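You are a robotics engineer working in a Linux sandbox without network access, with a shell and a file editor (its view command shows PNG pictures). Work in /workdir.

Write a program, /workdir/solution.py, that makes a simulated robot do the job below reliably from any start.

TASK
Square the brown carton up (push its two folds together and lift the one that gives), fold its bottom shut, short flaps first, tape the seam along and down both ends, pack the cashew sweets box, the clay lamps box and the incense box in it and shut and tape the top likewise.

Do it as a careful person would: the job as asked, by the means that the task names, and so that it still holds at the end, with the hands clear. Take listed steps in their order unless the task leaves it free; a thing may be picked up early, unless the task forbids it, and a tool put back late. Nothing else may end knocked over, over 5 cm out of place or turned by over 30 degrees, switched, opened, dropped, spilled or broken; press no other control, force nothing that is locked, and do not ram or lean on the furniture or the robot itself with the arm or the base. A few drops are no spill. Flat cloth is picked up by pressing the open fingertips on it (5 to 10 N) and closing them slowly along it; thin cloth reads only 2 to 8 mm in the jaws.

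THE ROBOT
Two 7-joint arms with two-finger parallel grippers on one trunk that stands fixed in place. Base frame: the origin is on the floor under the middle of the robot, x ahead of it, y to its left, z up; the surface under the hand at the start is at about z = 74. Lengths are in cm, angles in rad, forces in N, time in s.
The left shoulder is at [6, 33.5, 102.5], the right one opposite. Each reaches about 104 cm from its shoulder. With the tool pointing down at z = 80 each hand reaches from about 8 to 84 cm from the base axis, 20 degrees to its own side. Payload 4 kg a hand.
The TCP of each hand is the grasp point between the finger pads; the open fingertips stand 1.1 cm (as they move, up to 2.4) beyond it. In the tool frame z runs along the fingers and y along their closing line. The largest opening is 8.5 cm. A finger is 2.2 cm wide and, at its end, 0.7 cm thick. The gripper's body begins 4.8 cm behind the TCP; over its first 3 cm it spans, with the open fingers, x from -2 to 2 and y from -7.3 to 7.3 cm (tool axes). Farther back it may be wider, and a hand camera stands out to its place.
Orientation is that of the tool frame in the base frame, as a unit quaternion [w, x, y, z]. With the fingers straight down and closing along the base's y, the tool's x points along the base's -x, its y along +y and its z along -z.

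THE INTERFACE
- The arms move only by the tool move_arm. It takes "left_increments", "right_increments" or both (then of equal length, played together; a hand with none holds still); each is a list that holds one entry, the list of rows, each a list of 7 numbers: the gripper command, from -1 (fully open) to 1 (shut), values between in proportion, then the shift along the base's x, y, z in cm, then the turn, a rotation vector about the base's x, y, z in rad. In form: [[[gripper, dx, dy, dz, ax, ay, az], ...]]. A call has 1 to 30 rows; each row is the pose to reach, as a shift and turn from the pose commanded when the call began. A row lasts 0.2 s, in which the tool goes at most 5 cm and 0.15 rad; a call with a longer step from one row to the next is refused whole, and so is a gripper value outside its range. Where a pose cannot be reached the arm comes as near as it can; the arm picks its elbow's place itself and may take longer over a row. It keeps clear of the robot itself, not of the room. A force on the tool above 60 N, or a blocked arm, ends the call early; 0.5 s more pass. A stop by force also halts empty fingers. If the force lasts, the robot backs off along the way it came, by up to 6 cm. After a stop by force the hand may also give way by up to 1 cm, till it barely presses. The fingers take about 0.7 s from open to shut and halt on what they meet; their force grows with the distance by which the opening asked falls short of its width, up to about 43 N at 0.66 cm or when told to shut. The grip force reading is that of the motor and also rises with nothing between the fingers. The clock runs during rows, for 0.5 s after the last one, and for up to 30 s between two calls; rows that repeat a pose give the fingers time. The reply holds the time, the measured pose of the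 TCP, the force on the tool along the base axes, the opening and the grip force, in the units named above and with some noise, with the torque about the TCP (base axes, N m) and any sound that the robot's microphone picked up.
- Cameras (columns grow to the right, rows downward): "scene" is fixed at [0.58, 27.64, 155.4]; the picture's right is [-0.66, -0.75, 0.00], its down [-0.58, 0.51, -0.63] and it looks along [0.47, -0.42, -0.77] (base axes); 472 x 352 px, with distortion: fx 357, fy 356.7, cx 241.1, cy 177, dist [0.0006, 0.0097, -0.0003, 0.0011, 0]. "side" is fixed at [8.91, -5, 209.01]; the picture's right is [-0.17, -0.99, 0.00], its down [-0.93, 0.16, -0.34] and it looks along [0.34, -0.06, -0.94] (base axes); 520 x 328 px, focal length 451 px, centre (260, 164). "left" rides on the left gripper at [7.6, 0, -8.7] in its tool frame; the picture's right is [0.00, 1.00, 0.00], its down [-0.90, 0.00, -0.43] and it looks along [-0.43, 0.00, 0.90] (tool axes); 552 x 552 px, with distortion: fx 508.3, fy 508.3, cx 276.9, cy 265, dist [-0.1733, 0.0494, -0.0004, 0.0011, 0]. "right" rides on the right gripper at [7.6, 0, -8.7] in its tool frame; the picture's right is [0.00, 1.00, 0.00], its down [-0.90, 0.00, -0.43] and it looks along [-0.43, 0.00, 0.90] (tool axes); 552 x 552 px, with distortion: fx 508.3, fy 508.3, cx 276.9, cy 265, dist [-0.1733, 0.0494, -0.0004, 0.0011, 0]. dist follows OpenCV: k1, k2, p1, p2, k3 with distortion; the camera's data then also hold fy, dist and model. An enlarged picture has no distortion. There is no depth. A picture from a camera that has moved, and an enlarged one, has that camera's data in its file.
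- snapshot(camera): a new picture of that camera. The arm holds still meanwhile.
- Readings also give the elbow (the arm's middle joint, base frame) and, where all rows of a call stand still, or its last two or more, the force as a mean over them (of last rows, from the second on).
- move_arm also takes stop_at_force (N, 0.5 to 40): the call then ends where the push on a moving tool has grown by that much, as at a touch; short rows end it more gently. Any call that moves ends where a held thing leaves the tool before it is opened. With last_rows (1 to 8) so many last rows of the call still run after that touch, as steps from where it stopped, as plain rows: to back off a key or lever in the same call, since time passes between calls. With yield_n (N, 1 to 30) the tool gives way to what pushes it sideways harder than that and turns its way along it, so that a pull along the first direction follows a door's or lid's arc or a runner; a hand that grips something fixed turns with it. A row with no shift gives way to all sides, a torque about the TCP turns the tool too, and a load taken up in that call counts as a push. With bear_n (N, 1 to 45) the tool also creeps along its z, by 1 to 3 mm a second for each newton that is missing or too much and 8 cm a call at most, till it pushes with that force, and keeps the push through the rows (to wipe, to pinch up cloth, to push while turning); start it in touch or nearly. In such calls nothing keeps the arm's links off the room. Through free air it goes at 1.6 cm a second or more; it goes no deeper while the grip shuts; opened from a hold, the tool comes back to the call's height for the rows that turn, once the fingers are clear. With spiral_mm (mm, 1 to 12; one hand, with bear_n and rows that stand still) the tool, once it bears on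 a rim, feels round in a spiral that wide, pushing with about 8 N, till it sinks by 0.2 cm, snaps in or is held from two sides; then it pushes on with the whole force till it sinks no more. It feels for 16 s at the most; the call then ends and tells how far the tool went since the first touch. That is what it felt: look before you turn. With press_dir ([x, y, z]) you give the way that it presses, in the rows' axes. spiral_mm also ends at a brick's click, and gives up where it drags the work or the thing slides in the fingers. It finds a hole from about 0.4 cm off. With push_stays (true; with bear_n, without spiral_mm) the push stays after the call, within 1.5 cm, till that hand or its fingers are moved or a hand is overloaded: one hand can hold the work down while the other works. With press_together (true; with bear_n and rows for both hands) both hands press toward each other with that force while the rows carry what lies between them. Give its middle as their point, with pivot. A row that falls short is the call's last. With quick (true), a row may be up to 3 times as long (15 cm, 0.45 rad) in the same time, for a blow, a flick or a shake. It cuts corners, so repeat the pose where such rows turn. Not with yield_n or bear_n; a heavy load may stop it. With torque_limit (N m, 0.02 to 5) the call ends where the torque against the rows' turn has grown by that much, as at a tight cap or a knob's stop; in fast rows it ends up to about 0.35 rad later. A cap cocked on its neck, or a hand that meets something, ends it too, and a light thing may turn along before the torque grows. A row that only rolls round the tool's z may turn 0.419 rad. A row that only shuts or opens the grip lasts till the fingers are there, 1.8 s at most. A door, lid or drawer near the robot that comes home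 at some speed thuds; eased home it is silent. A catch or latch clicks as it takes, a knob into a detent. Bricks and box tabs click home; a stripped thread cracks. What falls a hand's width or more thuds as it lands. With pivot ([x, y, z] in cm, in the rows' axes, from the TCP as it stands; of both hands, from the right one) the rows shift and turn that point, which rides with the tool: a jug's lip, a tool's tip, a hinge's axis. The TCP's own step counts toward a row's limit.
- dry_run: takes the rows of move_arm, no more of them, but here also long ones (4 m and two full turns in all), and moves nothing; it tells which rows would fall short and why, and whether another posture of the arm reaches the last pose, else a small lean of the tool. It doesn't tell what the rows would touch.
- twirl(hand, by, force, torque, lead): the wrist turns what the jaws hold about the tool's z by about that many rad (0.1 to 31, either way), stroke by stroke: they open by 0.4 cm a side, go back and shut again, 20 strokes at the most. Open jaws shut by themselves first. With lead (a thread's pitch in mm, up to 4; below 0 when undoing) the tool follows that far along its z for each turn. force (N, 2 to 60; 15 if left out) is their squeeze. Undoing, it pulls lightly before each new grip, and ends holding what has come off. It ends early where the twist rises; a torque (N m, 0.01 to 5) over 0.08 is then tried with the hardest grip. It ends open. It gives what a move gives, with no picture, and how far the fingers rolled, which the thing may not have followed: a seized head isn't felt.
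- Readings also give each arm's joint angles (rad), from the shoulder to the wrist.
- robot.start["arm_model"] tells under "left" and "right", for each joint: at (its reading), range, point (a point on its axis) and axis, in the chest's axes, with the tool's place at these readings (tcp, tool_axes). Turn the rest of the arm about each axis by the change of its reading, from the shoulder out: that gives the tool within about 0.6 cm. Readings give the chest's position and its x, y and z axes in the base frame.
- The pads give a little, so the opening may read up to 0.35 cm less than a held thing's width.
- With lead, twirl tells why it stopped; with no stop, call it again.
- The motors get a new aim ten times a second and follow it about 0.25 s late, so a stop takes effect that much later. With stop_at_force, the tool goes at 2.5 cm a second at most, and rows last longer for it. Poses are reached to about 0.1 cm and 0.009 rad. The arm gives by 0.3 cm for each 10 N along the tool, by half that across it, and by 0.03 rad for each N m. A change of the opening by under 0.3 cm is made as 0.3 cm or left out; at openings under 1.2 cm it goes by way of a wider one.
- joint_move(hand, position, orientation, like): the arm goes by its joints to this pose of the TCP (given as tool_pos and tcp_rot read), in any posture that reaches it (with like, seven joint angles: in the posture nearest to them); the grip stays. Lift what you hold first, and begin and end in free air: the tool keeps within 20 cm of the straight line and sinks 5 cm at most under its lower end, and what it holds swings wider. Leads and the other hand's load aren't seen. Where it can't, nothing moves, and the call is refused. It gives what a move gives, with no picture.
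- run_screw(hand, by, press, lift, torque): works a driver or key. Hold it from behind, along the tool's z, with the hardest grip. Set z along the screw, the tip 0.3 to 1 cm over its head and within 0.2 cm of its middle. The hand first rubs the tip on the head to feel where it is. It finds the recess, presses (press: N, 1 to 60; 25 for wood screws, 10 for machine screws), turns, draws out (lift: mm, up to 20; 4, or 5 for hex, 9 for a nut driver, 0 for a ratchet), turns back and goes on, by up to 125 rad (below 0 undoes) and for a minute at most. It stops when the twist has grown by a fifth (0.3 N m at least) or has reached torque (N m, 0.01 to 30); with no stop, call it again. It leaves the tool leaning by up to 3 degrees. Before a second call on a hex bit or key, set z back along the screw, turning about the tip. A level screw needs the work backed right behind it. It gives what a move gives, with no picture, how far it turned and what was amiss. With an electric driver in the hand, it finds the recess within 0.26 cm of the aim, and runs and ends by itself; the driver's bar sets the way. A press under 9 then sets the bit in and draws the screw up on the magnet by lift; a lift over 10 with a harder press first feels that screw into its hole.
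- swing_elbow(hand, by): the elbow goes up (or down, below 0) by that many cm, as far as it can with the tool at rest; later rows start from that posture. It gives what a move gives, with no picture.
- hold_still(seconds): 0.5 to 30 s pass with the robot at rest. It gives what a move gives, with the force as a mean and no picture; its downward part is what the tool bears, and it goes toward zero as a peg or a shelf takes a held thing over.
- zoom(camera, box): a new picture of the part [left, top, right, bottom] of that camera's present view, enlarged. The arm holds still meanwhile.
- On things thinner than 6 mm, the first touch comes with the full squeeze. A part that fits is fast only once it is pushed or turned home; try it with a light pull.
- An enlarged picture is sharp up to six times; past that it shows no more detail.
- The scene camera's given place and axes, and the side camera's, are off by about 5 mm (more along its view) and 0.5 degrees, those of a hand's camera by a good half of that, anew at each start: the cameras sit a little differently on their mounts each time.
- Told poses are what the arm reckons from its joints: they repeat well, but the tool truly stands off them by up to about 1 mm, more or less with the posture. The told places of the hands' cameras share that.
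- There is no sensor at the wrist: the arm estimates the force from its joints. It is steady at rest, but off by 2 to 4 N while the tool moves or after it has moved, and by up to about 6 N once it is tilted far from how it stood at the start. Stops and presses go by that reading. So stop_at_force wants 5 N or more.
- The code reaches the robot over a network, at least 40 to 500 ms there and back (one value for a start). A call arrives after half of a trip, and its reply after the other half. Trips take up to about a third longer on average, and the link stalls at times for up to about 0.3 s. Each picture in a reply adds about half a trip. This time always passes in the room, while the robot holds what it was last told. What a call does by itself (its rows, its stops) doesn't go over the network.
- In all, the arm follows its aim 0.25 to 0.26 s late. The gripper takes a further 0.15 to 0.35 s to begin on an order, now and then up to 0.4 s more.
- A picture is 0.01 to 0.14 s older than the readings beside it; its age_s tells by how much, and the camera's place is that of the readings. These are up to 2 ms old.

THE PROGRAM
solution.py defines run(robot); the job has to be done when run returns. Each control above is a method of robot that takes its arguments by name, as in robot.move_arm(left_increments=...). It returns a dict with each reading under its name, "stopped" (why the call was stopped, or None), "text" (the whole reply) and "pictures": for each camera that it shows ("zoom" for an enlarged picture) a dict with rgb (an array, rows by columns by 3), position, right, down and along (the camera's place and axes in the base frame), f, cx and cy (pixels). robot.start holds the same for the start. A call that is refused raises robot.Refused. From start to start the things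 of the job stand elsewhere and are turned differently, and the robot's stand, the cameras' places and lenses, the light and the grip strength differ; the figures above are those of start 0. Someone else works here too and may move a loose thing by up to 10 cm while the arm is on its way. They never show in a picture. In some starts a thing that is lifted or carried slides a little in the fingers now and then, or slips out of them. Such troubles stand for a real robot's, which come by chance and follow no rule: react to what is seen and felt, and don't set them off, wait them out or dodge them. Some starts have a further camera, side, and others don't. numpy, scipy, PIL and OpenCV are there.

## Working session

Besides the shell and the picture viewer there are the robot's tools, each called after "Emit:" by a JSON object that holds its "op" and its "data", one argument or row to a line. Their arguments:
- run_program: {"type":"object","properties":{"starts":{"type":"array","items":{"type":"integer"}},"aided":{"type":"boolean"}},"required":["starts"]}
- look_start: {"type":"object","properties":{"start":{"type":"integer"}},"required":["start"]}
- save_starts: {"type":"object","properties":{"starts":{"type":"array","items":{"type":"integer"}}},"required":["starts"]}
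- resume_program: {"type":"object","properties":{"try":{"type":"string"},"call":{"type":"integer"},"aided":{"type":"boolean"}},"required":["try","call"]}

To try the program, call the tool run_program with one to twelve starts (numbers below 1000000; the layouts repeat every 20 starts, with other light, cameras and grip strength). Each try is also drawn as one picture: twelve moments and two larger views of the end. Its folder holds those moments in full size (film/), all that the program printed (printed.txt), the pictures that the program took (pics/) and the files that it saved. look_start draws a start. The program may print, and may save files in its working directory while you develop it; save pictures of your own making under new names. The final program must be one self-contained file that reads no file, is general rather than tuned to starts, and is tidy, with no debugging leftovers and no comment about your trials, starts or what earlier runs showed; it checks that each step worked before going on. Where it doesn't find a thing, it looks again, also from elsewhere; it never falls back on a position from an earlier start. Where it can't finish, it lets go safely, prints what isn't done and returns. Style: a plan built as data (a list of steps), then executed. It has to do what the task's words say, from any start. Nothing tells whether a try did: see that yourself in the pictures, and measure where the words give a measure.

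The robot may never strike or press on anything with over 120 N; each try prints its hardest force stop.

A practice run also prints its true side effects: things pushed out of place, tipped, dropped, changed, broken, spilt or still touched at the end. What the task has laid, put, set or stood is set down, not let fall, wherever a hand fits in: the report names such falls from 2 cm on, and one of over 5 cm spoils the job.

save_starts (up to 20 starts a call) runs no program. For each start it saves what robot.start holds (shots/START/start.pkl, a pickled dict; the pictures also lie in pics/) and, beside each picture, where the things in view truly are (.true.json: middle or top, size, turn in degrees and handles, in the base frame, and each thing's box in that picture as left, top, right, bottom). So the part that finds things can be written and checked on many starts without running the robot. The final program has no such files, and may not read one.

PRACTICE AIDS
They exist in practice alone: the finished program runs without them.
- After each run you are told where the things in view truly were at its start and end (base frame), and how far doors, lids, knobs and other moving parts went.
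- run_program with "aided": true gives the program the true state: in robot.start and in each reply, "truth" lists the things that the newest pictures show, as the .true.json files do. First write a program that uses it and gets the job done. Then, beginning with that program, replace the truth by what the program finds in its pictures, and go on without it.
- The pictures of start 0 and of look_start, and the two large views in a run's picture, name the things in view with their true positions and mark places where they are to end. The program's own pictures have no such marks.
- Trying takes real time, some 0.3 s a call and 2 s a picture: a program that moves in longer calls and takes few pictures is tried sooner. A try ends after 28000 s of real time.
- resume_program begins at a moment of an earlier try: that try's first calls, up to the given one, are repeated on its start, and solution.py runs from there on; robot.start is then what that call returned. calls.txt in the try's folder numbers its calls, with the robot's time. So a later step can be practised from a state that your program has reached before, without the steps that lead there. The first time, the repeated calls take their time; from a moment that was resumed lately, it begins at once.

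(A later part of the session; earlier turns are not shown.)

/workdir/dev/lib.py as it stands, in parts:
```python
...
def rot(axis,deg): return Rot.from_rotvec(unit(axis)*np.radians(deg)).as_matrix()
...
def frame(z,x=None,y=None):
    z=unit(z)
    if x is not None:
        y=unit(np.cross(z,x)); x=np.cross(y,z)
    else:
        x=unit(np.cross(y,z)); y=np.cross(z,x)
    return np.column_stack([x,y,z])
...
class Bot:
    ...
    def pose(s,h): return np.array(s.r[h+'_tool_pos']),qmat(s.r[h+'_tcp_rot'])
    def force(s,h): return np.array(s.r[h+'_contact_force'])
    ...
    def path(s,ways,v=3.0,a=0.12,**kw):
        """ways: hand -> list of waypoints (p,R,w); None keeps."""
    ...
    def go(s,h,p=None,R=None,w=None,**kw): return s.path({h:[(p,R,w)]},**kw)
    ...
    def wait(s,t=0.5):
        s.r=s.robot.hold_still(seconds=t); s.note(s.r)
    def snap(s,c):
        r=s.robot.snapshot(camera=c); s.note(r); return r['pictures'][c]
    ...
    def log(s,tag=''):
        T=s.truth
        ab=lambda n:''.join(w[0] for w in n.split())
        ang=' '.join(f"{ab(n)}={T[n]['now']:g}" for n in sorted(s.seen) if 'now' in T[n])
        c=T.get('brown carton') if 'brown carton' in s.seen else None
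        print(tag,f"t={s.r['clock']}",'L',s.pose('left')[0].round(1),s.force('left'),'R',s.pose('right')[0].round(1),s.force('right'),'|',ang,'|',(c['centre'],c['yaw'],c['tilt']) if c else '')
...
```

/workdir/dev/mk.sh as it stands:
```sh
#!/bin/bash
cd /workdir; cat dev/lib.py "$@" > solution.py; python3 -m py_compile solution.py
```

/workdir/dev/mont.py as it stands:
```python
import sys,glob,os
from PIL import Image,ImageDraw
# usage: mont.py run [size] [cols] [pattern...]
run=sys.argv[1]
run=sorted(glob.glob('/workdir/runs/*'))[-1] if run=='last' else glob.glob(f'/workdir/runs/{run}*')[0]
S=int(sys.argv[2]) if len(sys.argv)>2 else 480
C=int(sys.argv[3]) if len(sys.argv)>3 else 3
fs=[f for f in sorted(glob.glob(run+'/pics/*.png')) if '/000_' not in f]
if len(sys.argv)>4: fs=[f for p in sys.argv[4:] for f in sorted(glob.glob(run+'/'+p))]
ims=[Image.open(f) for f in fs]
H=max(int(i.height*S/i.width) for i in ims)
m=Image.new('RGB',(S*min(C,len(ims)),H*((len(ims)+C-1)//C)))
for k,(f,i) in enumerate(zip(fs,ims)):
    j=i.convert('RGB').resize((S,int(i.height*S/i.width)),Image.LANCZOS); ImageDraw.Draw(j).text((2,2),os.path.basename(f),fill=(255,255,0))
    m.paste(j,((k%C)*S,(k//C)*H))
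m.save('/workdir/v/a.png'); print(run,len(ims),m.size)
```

View /workdir/v/a.png

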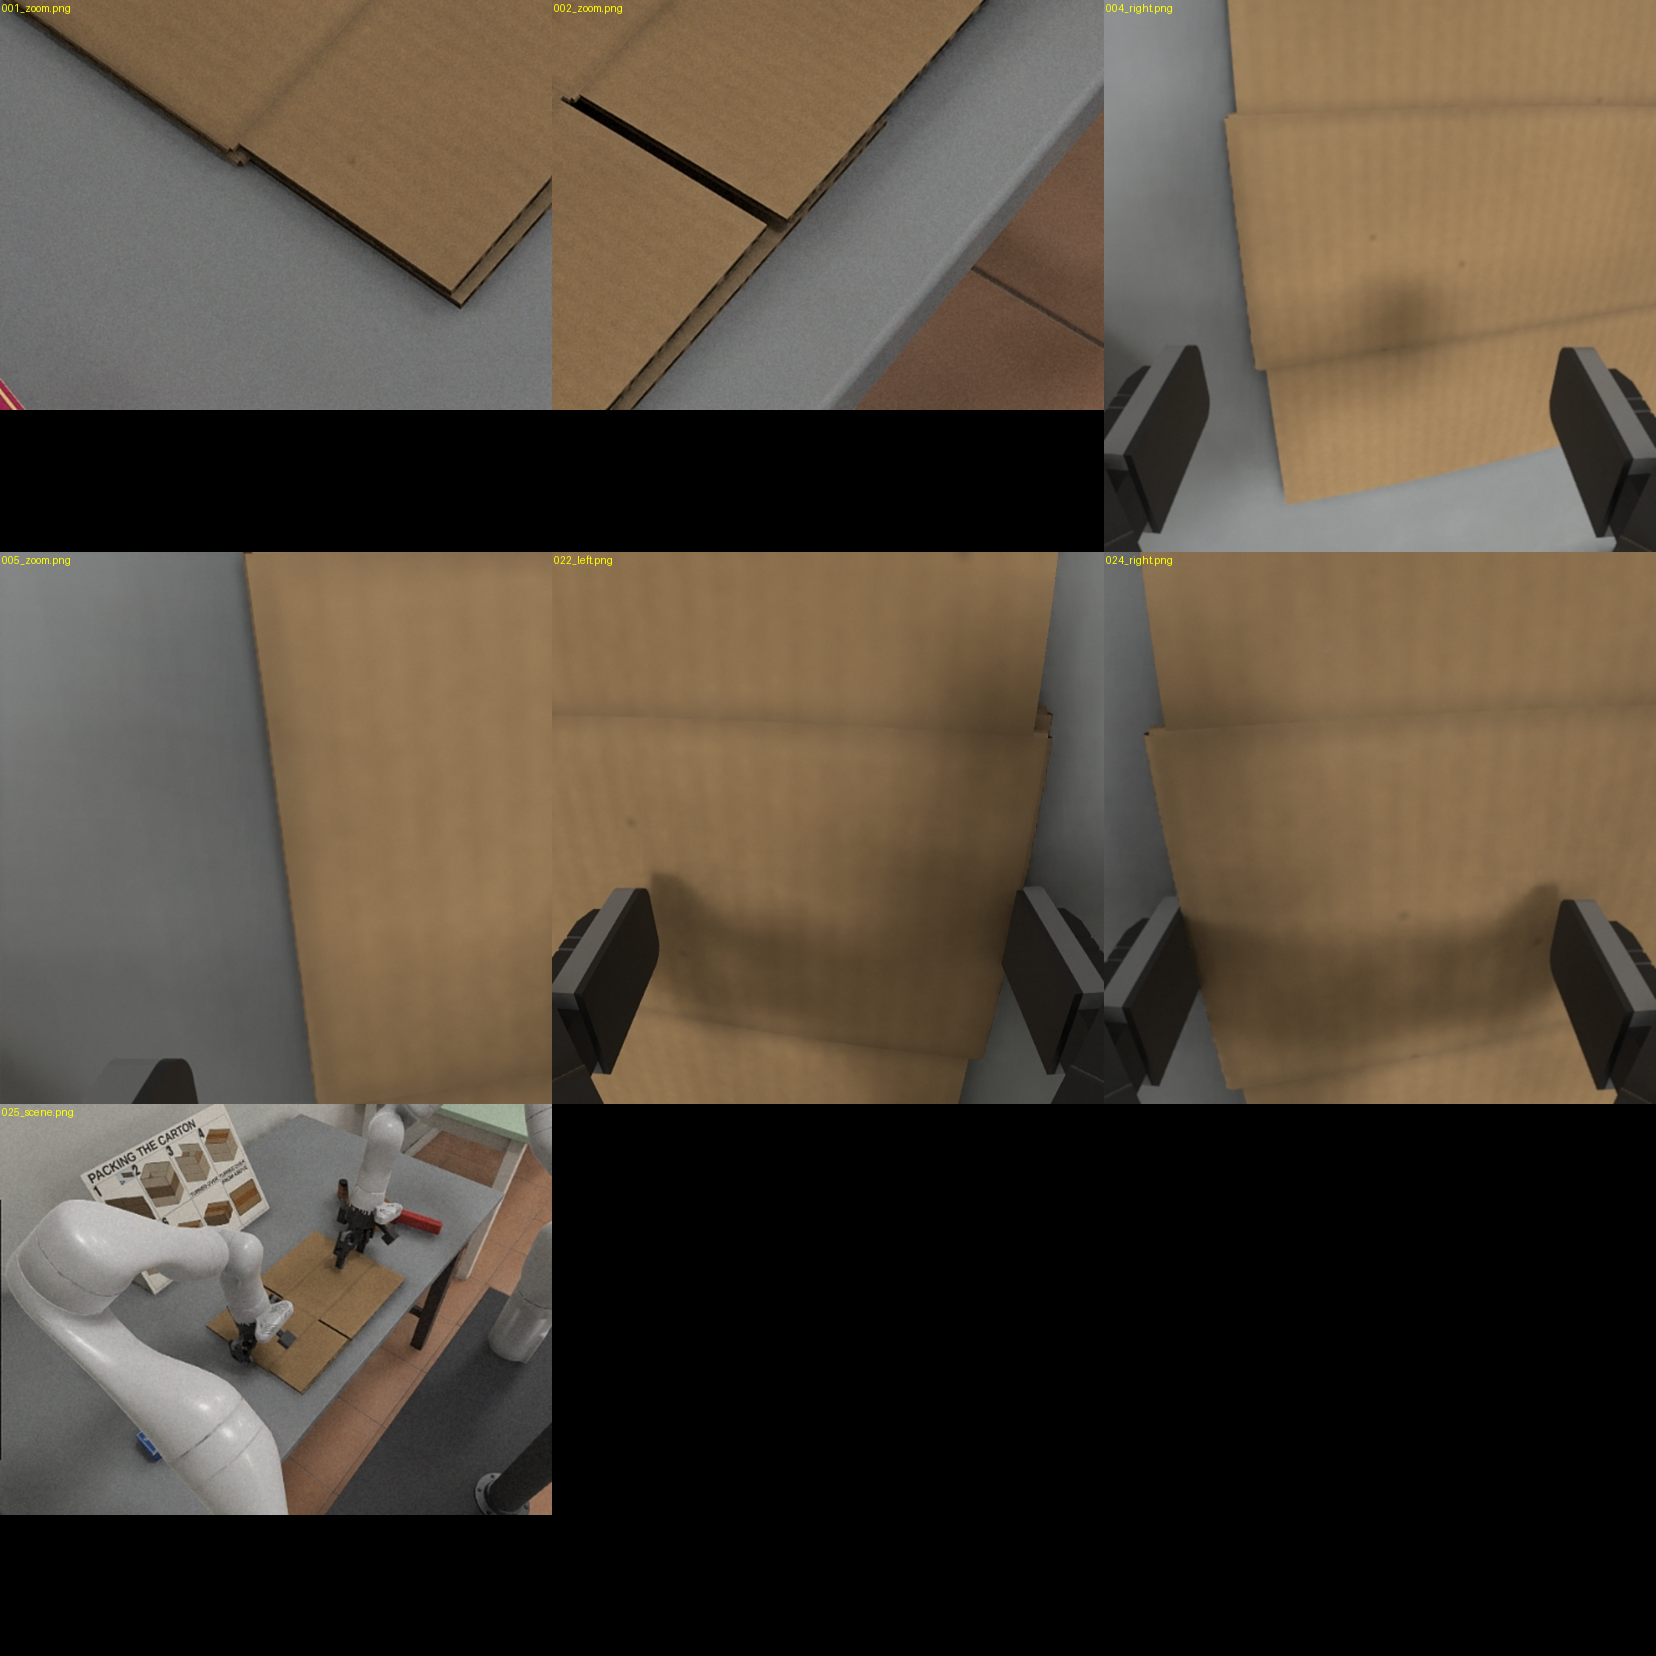

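```bash
cd /workdir && cat runs/007_start13/calls.txt | tail -8; cat > dev/e3.py <<'EOF'
def run(robot):
    b=Bot(robot); b.w={'left':8.5,'right':8.5}
    for k in range(8):
        b.path({'right':[(b.cmd['right'][0]+0.3*Z,)]}); b.log(f'lift {k}')
    b.snap('scene')
EOF
dev/mk.sh dev/e3.py
```

```text
14 17.5 s move_arm
15 18.7 s move_arm
16 19.9 s move_arm
17 21.1 s move_arm
18 22.4 s move_arm
19 22.9 s snapshot
20 23.6 s snapshot
21 24.4 s snapshot
```

Emit:
{"op": "resume_program", "data": {
  "try": "007_start13",
  "call": 17,
  "aided": true
}}

```text
start 13: the program ran to its end; ended at 32 s after 9 calls; force stops 0; side effects: gift carton is still touched; gift carton right is still touched; gift carton left is still touched; picture: runs/008_start13/film.png
truly, at the start (base frame, cm): brown carton middle [46.5, -6.5, 74.2], turned -90.0 degrees; cashew sweets box middle [35.6, 21.0, 75.7], turned 167.0 degrees; brown carton inside top [42.0, -6.5, 82.8], turned -90.0 degrees; clay lamps box middle [47.0, 25.9, 75.9], turned 86.0 degrees; incense box middle [65.8, 23.6, 75.2], turned -157.0 degrees; brown carton back wall middle [46.5, -23.5, 75.2], turned to 178.0 degrees (shut 90.0, open 0.0); brown carton left wall middle [46.5, -3.0, 74.9], turned to 2.0 degrees (shut 90.0, open 0.0); brown carton back bottom flap middle [37.1, -23.5, 75.2], turned to 0.0 degrees (shut 90.0, open 0.0); brown carton front bottom flap middle [37.1, -6.5, 74.2], turned to 0.0 degrees (shut 90.0, open 0.0); brown carton left bottom flap middle [37.5, -3.0, 74.9], turned to 0.0 degrees (shut 90.0, open 0.0); brown carton back top flap middle [55.9, -23.5, 75.2], turned to 0.0 degrees (shut 90.0, open 0.0); brown carton front top flap middle [55.9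, -6.5, 74.2], turned to 0.0 degrees (shut 90.0, open 0.0); brown carton left top flap middle [55.5, -3.0, 74.9], turned to 0.0 degrees (shut 90.0, open 0.0)
truly, at the end (base frame, cm): brown carton middle [46.6, -6.6, 74.9], turned -90.0 degrees; cashew sweets box middle [35.6, 21.0, 75.7], turned 167.0 degrees; brown carton inside top [42.2, -6.1, 83.6], turned -90.0 degrees; clay lamps box middle [47.0, 25.9, 75.9], turned 86.0 degrees; incense box middle [65.8, 23.6, 75.2], turned -157.0 degrees; brown carton left wall middle [46.7, -3.1, 75.4], turned to 2.1 degrees (shut 90.0, open 0.0); brown carton back wall middle [46.5, -23.5, 76.9], turned to 178.0 degrees (shut 90.0, open 0.0); brown carton left top flap middle [55.7, -3.1, 75.4], turned to 0.0 degrees (shut 90.0, open 0.0); brown carton left bottom flap middle [37.7, -3.0, 75.4], turned to 0.0 degrees (shut 90.0, open 0.0); brown carton front top flap middle [56.0, -6.7, 74.9], turned to -0.0 degrees (shut 90.0, open 0.0); brown carton front bottom flap middle [37.3, -6.6, 74.9], turned to -0.0 degrees (shut 90.0, open 0.0); brown carton back top flap middle [55.9, -23.6, 76.9], turned to 0.0 degrees (shut 90.0, open 0.0); brown carton back bottom flap middle [37.2, -23.5, 76.9], turned to 0.0 degrees (shut 90.0, open 0.0); red tape gun middle [48.9, -50.6, 76.9], turned 10.0 degrees; carton leaflet middle [85.9, -15.0, 87.3], turned -90.0 degrees
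truly, parts that move: brown carton back wall turns from 90 (shut) to 0 (open) degrees: 178 at the start, 178 to 178 on the way, 178 at the end; brown carton left wall turns from 90 (shut) to 0 (open) degrees: 2 at the start, 2 to 2.1 on the way, 2.1 at the end; brown carton back bottom flap turns from 90 (shut) to 0 (open) degrees: 0 at the start, 0 to 0 on the way, 0 at the end; brown carton front bottom flap turns from 90 (shut) to 0 (open) degrees: 0 at the start, 0 to 0 on the way, -0 at the end; brown carton left bottom flap turns from 90 (shut) to 0 (open) degrees: 0 at the start, 0 to 0 on the way, 0 at the end; brown carton back top flap turns from 90 (shut) to 0 (open) degrees: 0 at the start, 0 to 0 on the way, 0 at the end; brown carton front top flap turns from 90 (shut) to 0 (open) degrees: 0 at the start, 0 to 0 on the way, -0 at the end; brown carton left top flap turns from 90 (shut) to 0 (open) degrees: 0 at the start, 0 to 0 on the way, 0 at the end
lift 0 t=22.4 L [46.7  1.3 76.3] [-1.  27.4  7.1] R [ 46.5 -31.6  76.7] [  2.6 -27.9  -1.9] | bbf=0 btf=0 bw=178 fbf=0 ftf=0 lbf=0 ltf=0 lw=2 | ([46.6, -6.7, 74.3], -90.0, 0)
lift 1 t=23.6 L [46.7  1.3 76.3] [-0.8 27.   6.6] R [ 46.6 -31.6  77. ] [  1.8 -27.   -2.5] | bbf=0 btf=0 bw=178 fbf=0 ftf=-0 lbf=0 ltf=0 lw=2 | ([46.6, -6.7, 74.4], -90.0, 1)
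lift 2 t=24.9 L [46.8  1.3 76.3] [-0.8 27.1  7.1] R [ 46.6 -31.6  77.4] [  1.8 -25.9  -1.9] | bbf=0 btf=0 bw=178 fbf=0 ftf=-0 lbf=0 ltf=0 lw=2 | ([46.6, -6.7, 74.5], -90.0, 1)
lift 3 t=26.1 L [46.8  1.3 76.3] [-0.7 27.   6.5] R [ 46.6 -31.6  77.6] [  1.6 -26.2  -2.3] | bbf=0 btf=0 bw=178 fbf=0 ftf=-0 lbf=0 ltf=0 lw=2 | ([46.6, -6.7, 74.5], -90.0, 2)
lift 4 t=27.2 L [46.8  1.3 76.2] [-0.5 27.2  6.4] R [ 46.6 -31.5  78. ] [  1.4 -25.8  -2.1] | bbf=0 btf=0 bw=178 fbf=0 ftf=-0 lbf=0 ltf=0 lw=2 | ([46.7, -6.6, 74.6], -90.0, 2)
lift 5 t=28.4 L [46.8  1.3 76.2] [-0.5 27.   6.5] R [ 46.6 -31.5  78.3] [  2.1 -24.5  -2.5] | bbf=0 btf=0 bw=178 fbf=-0 ftf=-0 lbf=0 ltf=0 lw=2.1 | ([46.7, -6.6, 74.7], -90.0, 3)
lift 6 t=29.6 L [46.8  1.3 76.2] [-0.8 27.2  6.2] R [ 46.6 -31.5  78.6] [  2.2 -24.8  -2.8] | bbf=0 btf=0 bw=178 fbf=-0 ftf=-0 lbf=0 ltf=0 lw=2.1 | ([46.6, -6.6, 74.8], -90.0, 3)
lift 7 t=30.8 L [46.8  1.3 76.2] [-0.6 27.2  6.4] R [ 46.6 -31.5  78.8] [  2.  -24.3  -3. ] | bbf=0 btf=0 bw=178 fbf=-0 ftf=-0 lbf=0 ltf=0 lw=2.1 | ([46.6, -6.6, 74.9], -90.0, 3)
```

```bash
cd /workdir && ls dev runs && cat > dev/e2.py <<'EOF'
def run(robot):
    b=Bot(robot)
    def lw(): return b.truth['left wall']['now']
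    def short(tag): print(tag,b.pose('left')[0],b.force('left'),b.pose('right')[0],b.force('right'),lw(),b.truth['brown carton']['tilt'])
    for lean,w,hl,hr in ((0,0,0.2,0.25),(30,8.5,0.42,0.95)):
        c=b.truth['brown carton']; C=np.array(c['centre']); C[2]=74; u=rot(Z,c['yaw'])@X; v=np.cross(Z,u)
        RL=frame(rot(v,-lean)@-Z,x=-v)
        RR=frame(rot(v,lean)@-Z,x=-v)
        e=np.array([0,4.25,1.1]) if w else np.array([0,-0.7,2.4])
        tcl=lambda tip: tip-RL@e
        tcr=lambda tip: tip-RR@(e*[1,-1,1])
        tl=C-12.6*u+hl*Z
        tr=C+29.6*u+hr*Z
        b.path({'left':[(tcl(tl+4*Z),RL,w)],'right':[(tcr(tr+4*Z),RR,w)]})
        b.path({'left':[(tcl(tl),RL,w)],'right':[(tcr(tr),RR,w)]},v=1.0)
        short(f'--- {lean} {w} down')
        for k in range(12):
            b.path({'left':[(b.cmd['left'][0]+0.5*u,)],'right':[(b.cmd['right'][0]-0.5*u,)]},v=0.25); short(f'push {k}')
            if abs(b.force('right')[1])>12:
                b.path({'right':[(b.cmd['right'][0]+0.4*Z,)]},v=0.2); short(' lift')
            if b.r['stopped'] or abs(b.force('right')[1])>40 or lw()>5: break
        if lw()>5: break
        b.path({'left':[(tcl(tl),)],'right':[(tcr(tr),)]},v=1.0)
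        b.path({'left':[(tcl(tl+4*Z),)],'right':[(tcr(tr+4*Z),)]})
    b.snap('scene')
EOF
dev/mk.sh dev/e2.py
```

```text
dev:
cam.py
e1.py
e2.py
e3.py
lib.py
mk.sh
mont.py

runs:
002_start0
003_start0
004_start13
005_start13
006_start13
007_start13
008_start13
```

Emit:
{"op": "run_program", "data": {
  "starts": [13],
  "aided": true
}}

```text
start 13: the program ran to its end; ended at 17 s after 11 calls; force stops 0; side effects: gift carton is still touched; gift carton left is still touched; gift carton back is still touched; picture: runs/009_start13/film.png
truly, at the start (base frame, cm): brown carton middle [46.5, -6.5, 74.2], turned -90.0 degrees; cashew sweets box middle [35.6, 21.0, 75.7], turned 167.0 degrees; brown carton inside top [42.0, -6.5, 82.8], turned -90.0 degrees; clay lamps box middle [47.0, 25.9, 75.9], turned 86.0 degrees; incense box middle [65.8, 23.6, 75.2], turned -157.0 degrees; brown carton back wall middle [46.5, -23.5, 75.2], turned to 178.0 degrees (shut 90.0, open 0.0); brown carton left wall middle [46.5, -3.0, 74.9], turned to 2.0 degrees (shut 90.0, open 0.0); brown carton back bottom flap middle [37.1, -23.5, 75.2], turned to 0.0 degrees (shut 90.0, open 0.0); brown carton front bottom flap middle [37.1, -6.5, 74.2], turned to 0.0 degrees (shut 90.0, open 0.0); brown carton left bottom flap middle [37.5, -3.0, 74.9], turned to 0.0 degrees (shut 90.0, open 0.0); brown carton back top flap middle [55.9, -23.5, 75.2], turned to 0.0 degrees (shut 90.0, open 0.0); brown carton front top flap middle [55.9, -6.5, 74.2], turned to 0.0 degrees (shut 90.0, open 0.0); brown carton left top flap middle [55.5, -3.0, 74.9], turned to 0.0 degrees (shut 90.0, open 0.0)
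truly, at the end (base frame, cm): brown carton middle [46.6, -6.1, 74.2], turned -90.0 degrees; cashew sweets box middle [35.6, 21.0, 75.7], turned 167.0 degrees; brown carton inside top [42.1, -6.1, 82.8], turned -90.0 degrees; clay lamps box middle [47.0, 25.9, 75.9], turned 86.0 degrees; incense box middle [65.8, 23.6, 75.2], turned -157.0 degrees; brown carton left wall middle [46.6, -2.6, 75.5], turned to 6.3 degrees (shut 90.0, open 0.0); brown carton right wall middle [46.5, -26.6, 75.1], turned to 6.3 degrees (shut 90.0, open 0.0); brown carton left top flap middle [55.6, -2.6, 75.5], turned to -0.0 degrees (shut 90.0, open 0.0); brown carton left bottom flap middle [37.6, -2.5, 75.5], turned to -0.0 degrees (shut 90.0, open 0.0); brown carton back wall middle [46.5, -23.0, 76.4], turned to 173.8 degrees (shut 90.0, open 0.0); brown carton right bottom flap middle [37.5, -26.6, 75.1], turned to -0.0 degrees (shut 90.0, open 0.0); red tape gun middle [48.9, -50.6, 76.9], turned 10.0 degrees; brown carton front top flap middle [56.0, -6.2, 74.2], turned to 0.0 degrees (shut 90.0, open 0.0); brown carton front bottom flap middle [37.2, -6.1, 74.2], turned to 0.0 degrees (shut 90.0, open 0.0); brown carton back bottom flap middle [37.1, -23.0, 76.4], turned to -0.0 degrees (shut 90.0, open 0.0); brown carton back top flap middle [55.9, -23.1, 76.4], turned to -0.0 degrees (shut 90.0, open 0.0)
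truly, parts that move: brown carton back wall turns from 90 (shut) to 0 (open) degrees: 178 at the start, 173.8 to 178 on the way, 173.8 at the end; brown carton left wall turns from 90 (shut) to 0 (open) degrees: 2 at the start, 2 to 6.3 on the way, 6.3 at the end; brown carton back bottom flap turns from 90 (shut) to 0 (open) degrees: 0 at the start, 0 to 0 on the way, -0 at the end; brown carton front bottom flap turns from 90 (shut) to 0 (open) degrees: 0 at the start, 0 to 0 on the way, 0 at the end; brown carton left bottom flap turns from 90 (shut) to 0 (open) degrees: 0 at the start, 0 to 0 on the way, -0 at the end; brown carton back top flap turns from 90 (shut) to 0 (open) degrees: 0 at the start, 0 to 0 on the way, -0 at the end; brown carton front top flap turns from 90 (shut) to 0 (open) degrees: 0 at the start, 0 to 0 on the way, 0 at the end; brown carton left top flap turns from 90 (shut) to 0 (open) degrees: 0 at the start, 0 to 0 on the way, -0 at the end
--- 0 0 down [46.48  6.77 76.59] [1.3 1.  2.1] [ 46.47 -36.79  76.62] [0.5 0.3 1.2] 2.0 0
push 0 [46.55  6.36 76.64] [0.7 2.9 1.3] [ 46.5  -36.4   76.68] [ 0.7 -2.9  0.6] 2.0 0
push 1 [46.56  6.31 76.66] [ 0.  10.9  2.8] [ 46.49 -36.38  76.69] [  0.4 -10.8   0.7] 2.0 0
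push 2 [46.61  6.27 76.64] [ 0.2 17.   5.6] [ 46.45 -36.35  76.7 ] [  0.9 -18.3   2.1] 2.0 0
 lift [46.62  6.28 76.64] [ 0.3 17.   5.4] [ 46.44 -36.33  77.08] [  0.9 -17.4  -1.5] 2.0 1
push 3 [46.65  6.23 76.65] [-1.6 23.8 10.1] [ 46.45 -36.3   77.11] [  0.8 -25.4  -1.1] 2.0 1
 lift [46.66  6.23 76.65] [-1.5 23.8 10. ] [ 46.45 -36.27  77.43] [  1.9 -25.7  -0.4] 2.0 1
push 4 [46.67  6.18 76.71] [-1.2 28.9 11.4] [ 46.42 -36.25  77.5 ] [  2.4 -32.6   0.6] 4.6 0
 lift [46.68  6.18 76.72] [-1.  28.5 10.9] [ 46.38 -36.18  77.97] [  1.8 -31.6   0.5] 6.2 0
```

```bash
cd /workdir && tail -2 runs/009_start13/calls.txt; cat > dev/e3.py <<'EOF'
def run(robot):
    b=Bot(robot); b.w={'left':0,'right':0}
    u=-Y
    def lw(): return b.truth['left wall']['now']
    def short(tag): print(tag,b.pose('left')[0],b.force('left'),b.pose('right')[0],b.force('right'),lw(),b.truth['brown carton']['tilt'],b.truth['brown carton']['centre'])
    def off(th):
        t=np.radians(th)
        return (17*np.cos(t)+0.35*np.sin(t))*u+(17*np.sin(t)-0.35*np.cos(t)-min(th,60)/60*1.2)*Z
    r0=b.cmd['right'][0]; l0=b.cmd['left'][0]; RL0=b.cmd['left'][1]
    rel=lambda th: np.interp(th,[6,10,15,25,40],[0,0.7,1.2,1.6,1.8])
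    def lp(th):
        R=rot(X,-np.interp(th,[25,70],[0,55]))@RL0
        return (l0-rel(th)*u+2.4*RL0[:,2]-2.4*R[:,2]+np.interp(th,[25,70],[0,0.6])*Z,R)
    last=6
    for th in (8,10,15,25,35,45,60,75,90,100,90,80,70,60,50,40):
        ts=np.linspace(last,th,4)[1:]
        b.path({'right':[(r0+off(t)-off(6)+rel(t)*u,) for t in ts],'left':[lp(t if th>last else 100) for t in ts]}); last=th
        short(f'th {th}')
        if th in (45,100): b.snap('scene')
    b.wait(10); short('wait')
    b.snap('scene')
EOF
dev/mk.sh dev/e3.py
```

```text
10 16.4 s move_arm
11 16.9 s snapshot
```

Emit:
{"op": "resume_program", "data": {
  "try": "009_start13",
  "call": 10,
  "aided": true
}}

```text
start 13: the program ran to its end; ended at 55 s after 20 calls; force stops 0; side effects: gift carton is still touched; gift carton right is still touched; gift carton back is still touched; picture: runs/010_start13/film.png
truly, at the start (base frame, cm): brown carton middle [46.5, -6.5, 74.2], turned -90.0 degrees; cashew sweets box middle [35.6, 21.0, 75.7], turned 167.0 degrees; brown carton inside top [42.0, -6.5, 82.8], turned -90.0 degrees; clay lamps box middle [47.0, 25.9, 75.9], turned 86.0 degrees; incense box middle [65.8, 23.6, 75.2], turned -157.0 degrees; brown carton back wall middle [46.5, -23.5, 75.2], turned to 178.0 degrees (shut 90.0, open 0.0); brown carton left wall middle [46.5, -3.0, 74.9], turned to 2.0 degrees (shut 90.0, open 0.0); brown carton back bottom flap middle [37.1, -23.5, 75.2], turned to 0.0 degrees (shut 90.0, open 0.0); brown carton front bottom flap middle [37.1, -6.5, 74.2], turned to 0.0 degrees (shut 90.0, open 0.0); brown carton left bottom flap middle [37.5, -3.0, 74.9], turned to 0.0 degrees (shut 90.0, open 0.0); brown carton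 back top flap middle [55.9, -23.5, 75.2], turned to 0.0 degrees (shut 90.0, open 0.0); brown carton front top flap middle [55.9, -6.5, 74.2], turned to 0.0 degrees (shut 90.0, open 0.0); brown carton left top flap middle [55.5, -3.0, 74.9], turned to 0.0 degrees (shut 90.0, open 0.0)
truly, at the end (base frame, cm): brown carton middle [46.5, -6.0, 74.7], turned -90.0 degrees; cashew sweets box middle [35.6, 21.0, 75.7], turned 167.0 degrees; brown carton inside top [42.1, -6.4, 83.4], turned -90.0 degrees; clay lamps box middle [47.0, 25.9, 75.9], turned 86.0 degrees; incense box middle [65.8, 23.6, 75.2], turned -157.0 degrees; brown carton left wall middle [46.5, -0.5, 80.9], turned to 41.3 degrees (shut 90.0, open 0.0); brown carton right wall middle [46.5, -24.7, 79.5], turned to 41.3 degrees (shut 90.0, open 0.0); brown carton back wall middle [46.5, -19.3, 85.7], turned to 138.7 degrees (shut 90.0, open 0.0); brown carton left top flap middle [55.5, -0.5, 80.9], turned to 0.0 degrees (shut 90.0, open 0.0); brown carton left bottom flap middle [37.5, -0.5, 80.9], turned to 0.0 degrees (shut 90.0, open 0.0); brown carton right bottom flap middle [37.5, -24.7, 79.5], turned to -0.0 degrees (shut 90.0, open 0.0); brown carton back bottom flap middle [37.2, -19.3, 85.7], turned to 0.0 degrees (shut 90.0, open 0.0); brown carton back top flap middle [55.9, -19.2, 85.7], turned to 0.0 degrees (shut 90.0, open 0.0); brown carton front top flap middle [55.9, -6.0, 74.7], turned to -0.0 degrees (shut 90.0, open 0.0); brown carton front bottom flap middle [37.1, -6.0, 74.7], turned to 0.0 degrees (shut 90.0, open 0.0); red tape gun middle [48.9, -50.6, 76.9], turned 10.0 degrees
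truly, parts that move: brown carton back wall turns from 90 (shut) to 0 (open) degrees: 178 at the start, 76 to 178 on the way, 138.7 at the end; brown carton left wall turns from 90 (shut) to 0 (open) degrees: 2 at the start, 2 to 104 on the way, 41.3 at the end; brown carton back bottom flap turns from 90 (shut) to 0 (open) degrees: 0 at the start, 0 to 0 on the way, 0 at the end; brown carton front bottom flap turns from 90 (shut) to 0 (open) degrees: 0 at the start, 0 to 0 on the way, 0 at the end; brown carton left bottom flap turns from 90 (shut) to 0 (open) degrees: 0 at the start, 0 to 0 on the way, 0 at the end; brown carton back top flap turns from 90 (shut) to 0 (open) degrees: 0 at the start, 0 to 0 on the way, 0 at the end; brown carton front top flap turns from 90 (shut) to 0 (open) degrees: 0 at the start, 0 to 0 on the way, -0 at the end; brown carton left top flap turns from 90 (shut) to 0 (open) degrees: 0 at the start, 0 to 0 on the way, 0 at the end
th 8 [46.71  6.2  76.7 ] [-1.1 24.9  9.7] [ 46.41 -36.13  78.48] [ -0.3 -27.5   0.4] 8.0 0 [46.6, -6.1, 74.2]
th 10 [46.71  6.22 76.7 ] [-1.1 20.9  8.5] [ 46.41 -36.05  78.99] [  1.6 -21.7   0. ] 9.8 0 [46.6, -6.1, 74.2]
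th 15 [46.68  6.28 76.71] [-0.1 14.1  6.1] [ 46.4  -35.79  80.3 ] [  1.6 -13.2   0.1] 14.3 0 [46.6, -6.1, 74.2]
th 25 [46.67  6.39 76.78] [ 1.5 10.1  7.1] [ 46.4  -34.93  82.94] [ 3.1 -9.5 -1.4] 23.7 0 [46.6, -6.2, 74.2]
th 35 [46.54  6.91 76.56] [ 0.4  7.6 -0.8] [ 46.5 -33.6  85.4] [ 2.1 -9.2 -0.7] 33.0 0 [46.5, -6.2, 74.2]
th 45 [46.51  7.45 76.56] [ 0.4  8.4 -1.4] [ 46.55 -31.8   87.57] [ 1.2 -9.7  1.4] 43.0 1 [46.5, -6.0, 74.3]
th 60 [46.58  8.1  76.35] [ 1.2  6.  -0.7] [ 46.56 -28.46  90.33] [ 1.5 -9.8  8.2] 58.3 2 [46.5, -5.9, 74.5]
th 75 [46.56  8.33 76.17] [ 2.3  5.2 -1.3] [ 46.57 -24.13  92.27] [ 1.8 -9.8 12.2] 75.3 2 [46.5, -5.9, 74.7]
th 90 [46.63  8.41 76.18] [ 3.1  5.3 -1.4] [ 46.6  -19.43  93.1 ] [-0.9 -4.1 14.4] 92.1 3 [46.6, -6.0, 74.7]
th 100 [46.6   8.22 76.2 ] [ 3.2  2.2 -1. ] [ 46.61 -16.29  92.87] [-0.5  0.1 13.8] 103.9 3 [46.6, -6.3, 74.8]
th 90 [46.51  8.12 76.26] [ 3.9  0.7 -0.9] [ 46.61 -19.29  93.12] [ 0.   1.3 14.9] 93.6 3 [46.6, -6.3, 74.7]
th 80 [46.48  8.09 76.25] [ 3.2 -0.3 -0.8] [ 46.64 -22.49  92.8 ] [ 0.5 -2.9 14.8] 82.6 2 [46.5, -6.3, 74.7]
th 70 [46.5   8.09 76.26] [ 3.2 -0.8 -0.7] [ 46.66 -25.53  91.95] [ 1.8 -5.  15.9] 71.7 2 [46.6, -6.3, 74.7]
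th 60 [46.52  8.19 76.25] [ 2.4  2.2 -0.3] [ 46.66 -28.21  90.4 ] [ 3.5 -6.8  9.6] 60.6 3 [46.5, -6.0, 74.7]
th 50 [46.55  8.21 76.27] [ 2.6  2.5 -0.1] [ 46.59 -30.59  88.55] [ 2.6 -5.1  6. ] 50.5 3 [46.5, -6.0, 74.7]
th 40 [46.56  8.21 76.27] [2.6 2.6 0.1] [ 46.53 -32.46  86.49] [ 0.7 -1.6  2.4] 41.3 3 [46.5, -6.0, 74.7]
wait [46.56  8.21 76.28] [2.6 2.3 0. ] [ 46.5  -32.48  86.47] [ 0.7 -1.8  2.5] 41.3 3 [46.5, -6.0, 74.7]
```

```bash
cd /workdir; python3 dev/mont.py last 472 3
```

```text
/workdir/runs/010_start13 3 (1416, 352)
```

View /workdir/v/a.png

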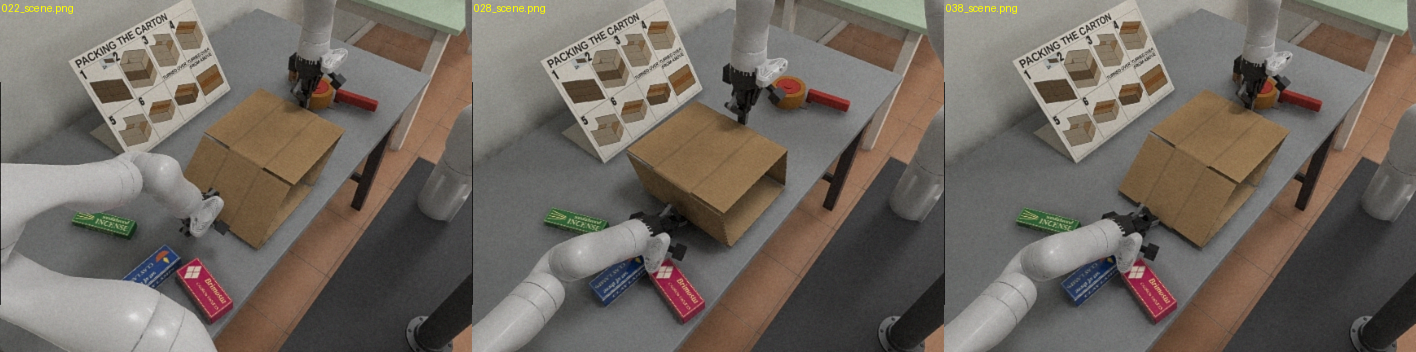

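```bash
cd /workdir && cat runs/010_start13/calls.txt | tr '\n' ';'; cat > dev/e3.py <<'EOF'
def run(robot):
    b=Bot(robot); b.w={'left':0,'right':0}
    u=-Y
    def lw(): return b.truth['left wall']['now']
    def short(tag): print(tag,b.pose('left')[0],b.force('left'),b.pose('right')[0],b.force('right'),lw(),b.truth['brown carton']['tilt'],b.truth['brown carton']['centre'])
    b.go('left',b.cmd['left'][0]+2*Y,v=0.5); short('left off')
    for k in range(4):
        b.go('right',b.cmd['right'][0]+0.3*Z); short('up')
    b.go('right',b.cmd['right'][0]+3*Z); short('up')
    for k in range(3):
        b.wait(10); short('wait')
    b.snap('scene')
EOF
dev/mk.sh dev/e3.py
```

```text
1 3.2 s move_arm;2 5.0 s move_arm;3 6.5 s move_arm;4 7.9 s move_arm;5 9.3 s move_arm;6 10.7 s move_arm;7 12.1 s move_arm;8 13.4 s move_arm;9 14.9 s move_arm;10 16.4 s move_arm;11 18.0 s move_arm;12 19.5 s move_arm;13 21.1 s move_arm;14 22.8 s move_arm;15 24.4 s move_arm;16 26.0 s move_arm;17 26.5 s snapshot;18 28.3 s move_arm;19 29.9 s move_arm;20 31.5 s move_arm;21 33.1 s move_arm;22 33.6 s snapshot;23 35.5 s move_arm;24 37.0 s move_arm;25 38.6 s move_arm;26 40.2 s move_arm;27 41.8 s move_arm;28 43.4 s move_arm;29 54.5 s hold_still;30 55.0 s snapshot;
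```

Emit:
{"op": "resume_program", "data": {
  "try": "010_start13",
  "call": 21,
  "aided": true
}}

```text
start 13: the program ran to its end; ended at 75 s after 10 calls; force stops 0; side effects: gift lamps is still touched; picture: runs/011_start13/film.png
truly, at the start (base frame, cm): brown carton middle [46.5, -6.5, 74.2], turned -90.0 degrees; cashew sweets box middle [35.6, 21.0, 75.7], turned 167.0 degrees; brown carton inside top [42.0, -6.5, 82.8], turned -90.0 degrees; clay lamps box middle [47.0, 25.9, 75.9], turned 86.0 degrees; incense box middle [65.8, 23.6, 75.2], turned -157.0 degrees; brown carton back wall middle [46.5, -23.5, 75.2], turned to 178.0 degrees (shut 90.0, open 0.0); brown carton left wall middle [46.5, -3.0, 74.9], turned to 2.0 degrees (shut 90.0, open 0.0); brown carton back bottom flap middle [37.1, -23.5, 75.2], turned to 0.0 degrees (shut 90.0, open 0.0); brown carton front bottom flap middle [37.1, -6.5, 74.2], turned to 0.0 degrees (shut 90.0, open 0.0); brown carton left bottom flap middle [37.5, -3.0, 74.9], turned to 0.0 degrees (shut 90.0, open 0.0); brown carton back top flap middle [55.9, -23.5, 75.2], turned to 0.0 degrees (shut 90.0, open 0.0); brown carton front top flap middle [55.9, -6.5, 74.2], turned to 0.0 degrees (shut 90.0, open 0.0); brown carton left top flap middle [55.5, -3.0, 74.9], turned to 0.0 degrees (shut 90.0, open 0.0)
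truly, at the end (base frame, cm): brown carton middle [46.5, -4.4, 74.2], turned -90.0 degrees; cashew sweets box middle [35.6, 21.0, 75.7], turned 167.0 degrees; brown carton inside top [42.0, -4.4, 82.9], turned -90.0 degrees; clay lamps box middle [47.0, 26.1, 75.9], turned 86.0 degrees; incense box middle [65.8, 23.6, 75.2], turned -157.0 degrees; brown carton left wall middle [46.5, 1.1, 79.9], turned to 39.5 degrees (shut 90.0, open 0.0); brown carton back wall middle [46.5, -17.5, 85.4], turned to 140.5 degrees (shut 90.0, open 0.0); brown carton left top flap middle [55.5, 1.1, 79.9], turned to -0.0 degrees (shut 90.0, open 0.0); brown carton left bottom flap middle [37.5, 1.1, 79.9], turned to -0.0 degrees (shut 90.0, open 0.0); brown carton back top flap middle [55.9, -17.5, 85.4], turned to 0.0 degrees (shut 90.0, open 0.0); brown carton back bottom flap middle [37.1, -17.6, 85.4], turned to 0.0 degrees (shut 90.0, open 0.0); brown carton front top flap middle [55.9, -4.4, 74.2], turned to -0.0 degrees (shut 90.0, open 0.0); brown carton front bottom flap middle [37.1, -4.4, 74.2], turned to 0.0 degrees (shut 90.0, open 0.0); brown carton right bottom flap middle [37.5, -23.1, 79.6], turned to -0.0 degrees (shut 90.0, open 0.0); red tape gun middle [48.9, -50.6, 76.9], turned 10.0 degrees; carton leaflet middle [85.9, -15.0, 87.3], turned -90.0 degrees
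truly, parts that move: brown carton back wall turns from 90 (shut) to 0 (open) degrees: 178 at the start, 76.1 to 178 on the way, 140.5 at the end; brown carton left wall turns from 90 (shut) to 0 (open) degrees: 2 at the start, 2 to 103.9 on the way, 39.5 at the end; brown carton back bottom flap turns from 90 (shut) to 0 (open) degrees: 0 at the start, 0 to 0 on the way, 0 at the end; brown carton front bottom flap turns from 90 (shut) to 0 (open) degrees: 0 at the start, 0 to 0 on the way, 0 at the end; brown carton left bottom flap turns from 90 (shut) to 0 (open) degrees: 0 at the start, 0 to 0 on the way, -0 at the end; brown carton back top flap turns from 90 (shut) to 0 (open) degrees: 0 at the start, 0 to 0 on the way, 0 at the end; brown carton front top flap turns from 90 (shut) to 0 (open) degrees: 0 at the start, 0 to 0 on the way, -0 at the end; brown carton left top flap turns from 90 (shut) to 0 (open) degrees: 0 at the start, 0 to 0 on the way, -0 at the end
left off [46.49 10.08 76.34] [ 2.6 -0.9  3.3] [ 46.6  -16.25  92.84] [-0.5  0.5 14. ] 101.2 0 [46.6, -6.3, 74.2]
up [46.51 10.09 76.3 ] [ 2.7 -1.1  1.8] [ 46.6  -16.32  92.86] [1.2 0.1 8.3] 100.9 0 [46.6, -6.3, 74.2]
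up [46.51 10.08 76.3 ] [ 2.  -1.4  1.4] [ 46.59 -16.46  92.9 ] [1.1 0.6 4.6] 100.5 0 [46.6, -6.3, 74.2]
up [46.51 10.08 76.3 ] [ 1.8 -1.4  1.3] [ 46.45 -16.54  93.04] [ 0.3  0.6 -0.1] 97.5 0 [46.5, -5.6, 74.2]
up [46.51 10.08 76.3 ] [ 2.1 -1.4  1. ] [ 46.47 -16.58  93.34] [ 0.4  0.3 -1.3] 93.6 0 [46.5, -4.6, 74.2]
up [46.52 10.07 76.31] [ 3.6 -1.1  1.2] [ 46.5  -16.54  96.4 ] [ 0.4 -0.6 -1.9] 40.6 0 [46.5, -4.4, 74.2]
wait [46.52 10.08 76.3 ] [ 3.5 -1.2  1.4] [ 46.5  -16.54  96.37] [ 0.6 -0.5 -1.9] 39.5 0 [46.5, -4.4, 74.2]
wait [46.52 10.08 76.3 ] [ 3.5 -1.   1.4] [ 46.5  -16.54  96.37] [ 0.5 -0.6 -1.9] 39.5 0 [46.5, -4.4, 74.2]
wait [46.52 10.08 76.3 ] [ 3.6 -1.1  1.5] [ 46.49 -16.54  96.37] [ 0.5 -0.8 -1.9] 39.5 0 [46.5, -4.4, 74.2]
```

```bash
cd /workdir && cat > dev/e3.py <<'EOF'
def run(robot):
    b=Bot(robot); b.w={'left':0,'right':0}
    u=-Y
    def lw(): return 180-b.truth['back wall']['now']
    def short(tag): print(tag,b.pose('right')[0],b.force('right'),round(lw(),1),b.truth['brown carton']['tilt'],b.truth['brown carton']['centre'])
    b.go('left',b.cmd['left'][0]+14*Y+12*Z,v=1.5); b.go('left',b.cmd['left'][0]+5*Y+12*Z); short('left off')
    def off(th):
        t=np.radians(th)
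        return 17*np.cos(t)*u+17*np.sin(t)*Z
    r0=b.cmd['right'][0]
    last=101
    for th in (110,120,130,140,150,140,130,120,110,100,95,90):
        ts=np.linspace(last,th,4)[1:]
        b.path({'right':[(r0+off(t)-off(101)+(1.2 if th<last else 0.3)*Z,) for t in ts]}); last=th
        short(f'th {th}')
    b.go('right',b.cmd['right'][0]+3*Z); short('up')
    for k in range(2):
        b.wait(10); short('wait')
    b.snap('scene')
EOF
dev/mk.sh dev/e3.py
```

```text
(no output)
```

Emit:
{"op": "resume_program", "data": {
  "try": "010_start13",
  "call": 21,
  "aided": true
}}

```text
start 13: the program ran to its end; ended at 83 s after 18 calls; force stops 1, the hardest at 67 N; side effects: none; picture: runs/012_start13/film.png
truly, at the start (base frame, cm): brown carton middle [46.5, -6.5, 74.2], turned -90.0 degrees; cashew sweets box middle [35.6, 21.0, 75.7], turned 167.0 degrees; brown carton inside top [42.0, -6.5, 82.8], turned -90.0 degrees; clay lamps box middle [47.0, 25.9, 75.9], turned 86.0 degrees; incense box middle [65.8, 23.6, 75.2], turned -157.0 degrees; brown carton back wall middle [46.5, -23.5, 75.2], turned to 178.0 degrees (shut 90.0, open 0.0); brown carton left wall middle [46.5, -3.0, 74.9], turned to 2.0 degrees (shut 90.0, open 0.0); brown carton back bottom flap middle [37.1, -23.5, 75.2], turned to 0.0 degrees (shut 90.0, open 0.0); brown carton front bottom flap middle [37.1, -6.5, 74.2], turned to 0.0 degrees (shut 90.0, open 0.0); brown carton left bottom flap middle [37.5, -3.0, 74.9], turned to 0.0 degrees (shut 90.0, open 0.0); brown carton back top flap middle [55.9, -23.5, 75.2], turned to 0.0 degrees (shut 90.0, open 0.0); brown carton front top flap middle [55.9, -6.5, 74.2], turned to 0.0 degrees (shut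 90.0, open 0.0); brown carton left top flap middle [55.5, -3.0, 74.9], turned to 0.0 degrees (shut 90.0, open 0.0)
truly, at the end (base frame, cm): brown carton middle [46.5, -4.8, 74.2], turned -91.0 degrees; cashew sweets box middle [35.6, 21.0, 75.7], turned 167.0 degrees; clay lamps box middle [46.9, 26.9, 75.9], turned 86.0 degrees; incense box middle [65.8, 23.6, 75.2], turned -157.0 degrees; brown carton left wall middle [46.6, 7.2, 82.9], turned to 88.2 degrees (shut 90.0, open 0.0); brown carton right wall middle [46.4, -17.2, 82.9], turned to 88.2 degrees (shut 90.0, open 0.0); brown carton left bottom flap middle [37.6, 7.3, 82.9], turned to -0.0 degrees (shut 90.0, open 0.0); brown carton back wall middle [46.5, -5.3, 91.5], turned to 91.8 degrees (shut 90.0, open 0.0); brown carton left top flap middle [55.6, 7.1, 82.9], turned to -0.0 degrees (shut 90.0, open 0.0); brown carton right top flap middle [55.3, -17.3, 82.8], turned to -0.0 degrees (shut 90.0, open 0.0); brown carton right bottom flap middle [37.4, -17.1, 82.8], turned to -0.0 degrees (shut 90.0, open 0.0); brown carton back top flap middle [55.9, -5.4, 91.5], turned to 0.0 degrees (shut 90.0, open 0.0); brown carton back bottom flap middle [37.1, -5.2, 91.5], turned to 0.0 degrees (shut 90.0, open 0.0); brown carton front bottom flap middle [37.1, -4.7, 74.2], turned to 0.0 degrees (shut 90.0, open 0.0); red tape gun middle [48.9, -50.6, 76.9], turned 10.0 degrees; carton leaflet middle [85.9, -15.0, 87.3], turned -90.0 degrees
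truly, parts that move: brown carton back wall turns from 90 (shut) to 0 (open) degrees: 178 at the start, 45 to 178 on the way, 91.8 at the end; brown carton left wall turns from 90 (shut) to 0 (open) degrees: 2 at the start, 2 to 135 on the way, 88.2 at the end; brown carton back bottom flap turns from 90 (shut) to 0 (open) degrees: 0 at the start, 0 to 0 on the way, 0 at the end; brown carton front bottom flap turns from 90 (shut) to 0 (open) degrees: 0 at the start, 0 to 0 on the way, 0 at the end; brown carton left bottom flap turns from 90 (shut) to 0 (open) degrees: 0 at the start, 0 to 0 on the way, -0 at the end; brown carton back top flap turns from 90 (shut) to 0 (open) degrees: 0 at the start, 0 to 0 on the way, 0 at the end; brown carton front top flap turns from 90 (shut) to 0 (open) degrees: 0 at the start, 0 to 0 on the way, 0 at the end; brown carton left top flap turns from 90 (shut) to 0 (open) degrees: 0 at the start, 0 to 0 on the way, -0 at the end
2.1 ['hardest press of base, trunk or arm so far: 66 N', 'stops so far: 2']
th 120 [ 46.51 -10.44  92.02] [-0.6  1.6 13.2] 111.8 0 [46.5, -3.6, 74.2]
   ! 43.7 ['hardest press of base, trunk or arm so far: 66 N', 'stops so far: 2']
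th 130 [46.57 -8.73 89.79] [ 1.5 -6.2  4.8] 131.6 4 [46.6, -6.0, 75.0]
   ! 45.4 ['hardest press of base, trunk or arm so far: 66 N', 'stops so far: 2']
th 140 [46.86 -7.77 89.2 ] [ -4.9 -29.2  35.9] 135.0 4 [46.9, -5.8, 75.0]
   ! 46.9 ['the left upper arm leant on something, up to 9 N', 'hardest press of base, trunk or arm so far: 66 N', 'stops so far: 3, the hardest at 67 N', 'stopped in row 3 (right hand): the force on the tool passed its limit at 67 N (the readings are from after the stop); the commanded pose is now the measured one']
th 150 [46.92 -7.72 89.16] [ 0.6 -2.6  3.3] 134.8 3 [46.9, -5.8, 74.9]
   ! 48.6 ['the left upper arm leant on something, up to 40 N', 'hardest press of base, trunk or arm so far: 66 N', 'stops so far: 3, the hardest at 67 N']
th 140 [46.98 -7.32 89.08] [  5.6 -16.6  13. ] 135.0 3 [47.0, -5.7, 74.8]
   ! 50.3 ['the left upper arm leant on something, up to 36 N', 'hardest press of base, trunk or arm so far: 66 N', 'stops so far: 3, the hardest at 67 N']
th 130 [46.43 -8.43 90.53] [ 2.4  0.6 -1.9] 124.0 0 [46.5, -4.8, 74.2]
   ! 51.9 ['hardest press of base, trunk or arm so far: 66 N', 'stops so far: 3, the hardest at 67 N']
th 120 [ 46.44 -10.87  92.23] [ 1.2  0.2 -2.4] 113.9 0 [46.5, -4.8, 74.2]
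   ! 53.5 ['hardest press of base, trunk or arm so far: 66 N', 'stops so far: 3, the hardest at 67 N']
th 110 [ 46.4  -13.56  93.45] [ 1.  -0.4 -0.1] 103.0 0 [46.5, -4.8, 74.2]
   ! 55.1 ['hardest press of base, trunk or arm so far: 66 N', 'stops so far: 3, the hardest at 67 N']
th 100 [ 46.43 -16.46  94.22] [ 2.3  1.6 -1.4] 90.3 0 [46.5, -4.8, 74.2]
   ! 56.8 ['hardest press of base, trunk or arm so far: 66 N', 'stops so far: 3, the hardest at 67 N']
th 95 [ 46.49 -17.87  94.42] [ 3.3  0.9 -0.6] 88.2 0 [46.5, -4.8, 74.2]
   ! 58.4 ['hardest press of base, trunk or arm so far: 66 N', 'stops so far: 3, the hardest at 67 N']
th 90 [ 46.45 -19.34  94.55] [ 2.3  0.4 -1.3] 88.2 0 [46.5, -4.8, 74.2]
   ! 59.6 ['hardest press of base, trunk or arm so far: 66 N', 'stops so far: 3, the hardest at 67 N']
up [ 46.47 -19.29  97.49] [ 2.7 -0.4 -2.1] 88.2 0 [46.5, -4.8, 74.2]
wait [ 46.47 -19.31  97.46] [ 2.6 -0.5 -1.9] 88.2 0 [46.5, -4.8, 74.2]
wait [ 46.47 -19.31  97.46] [ 2.5 -0.5 -2. ] 88.2 0 [46.5, -4.8, 74.2]
```

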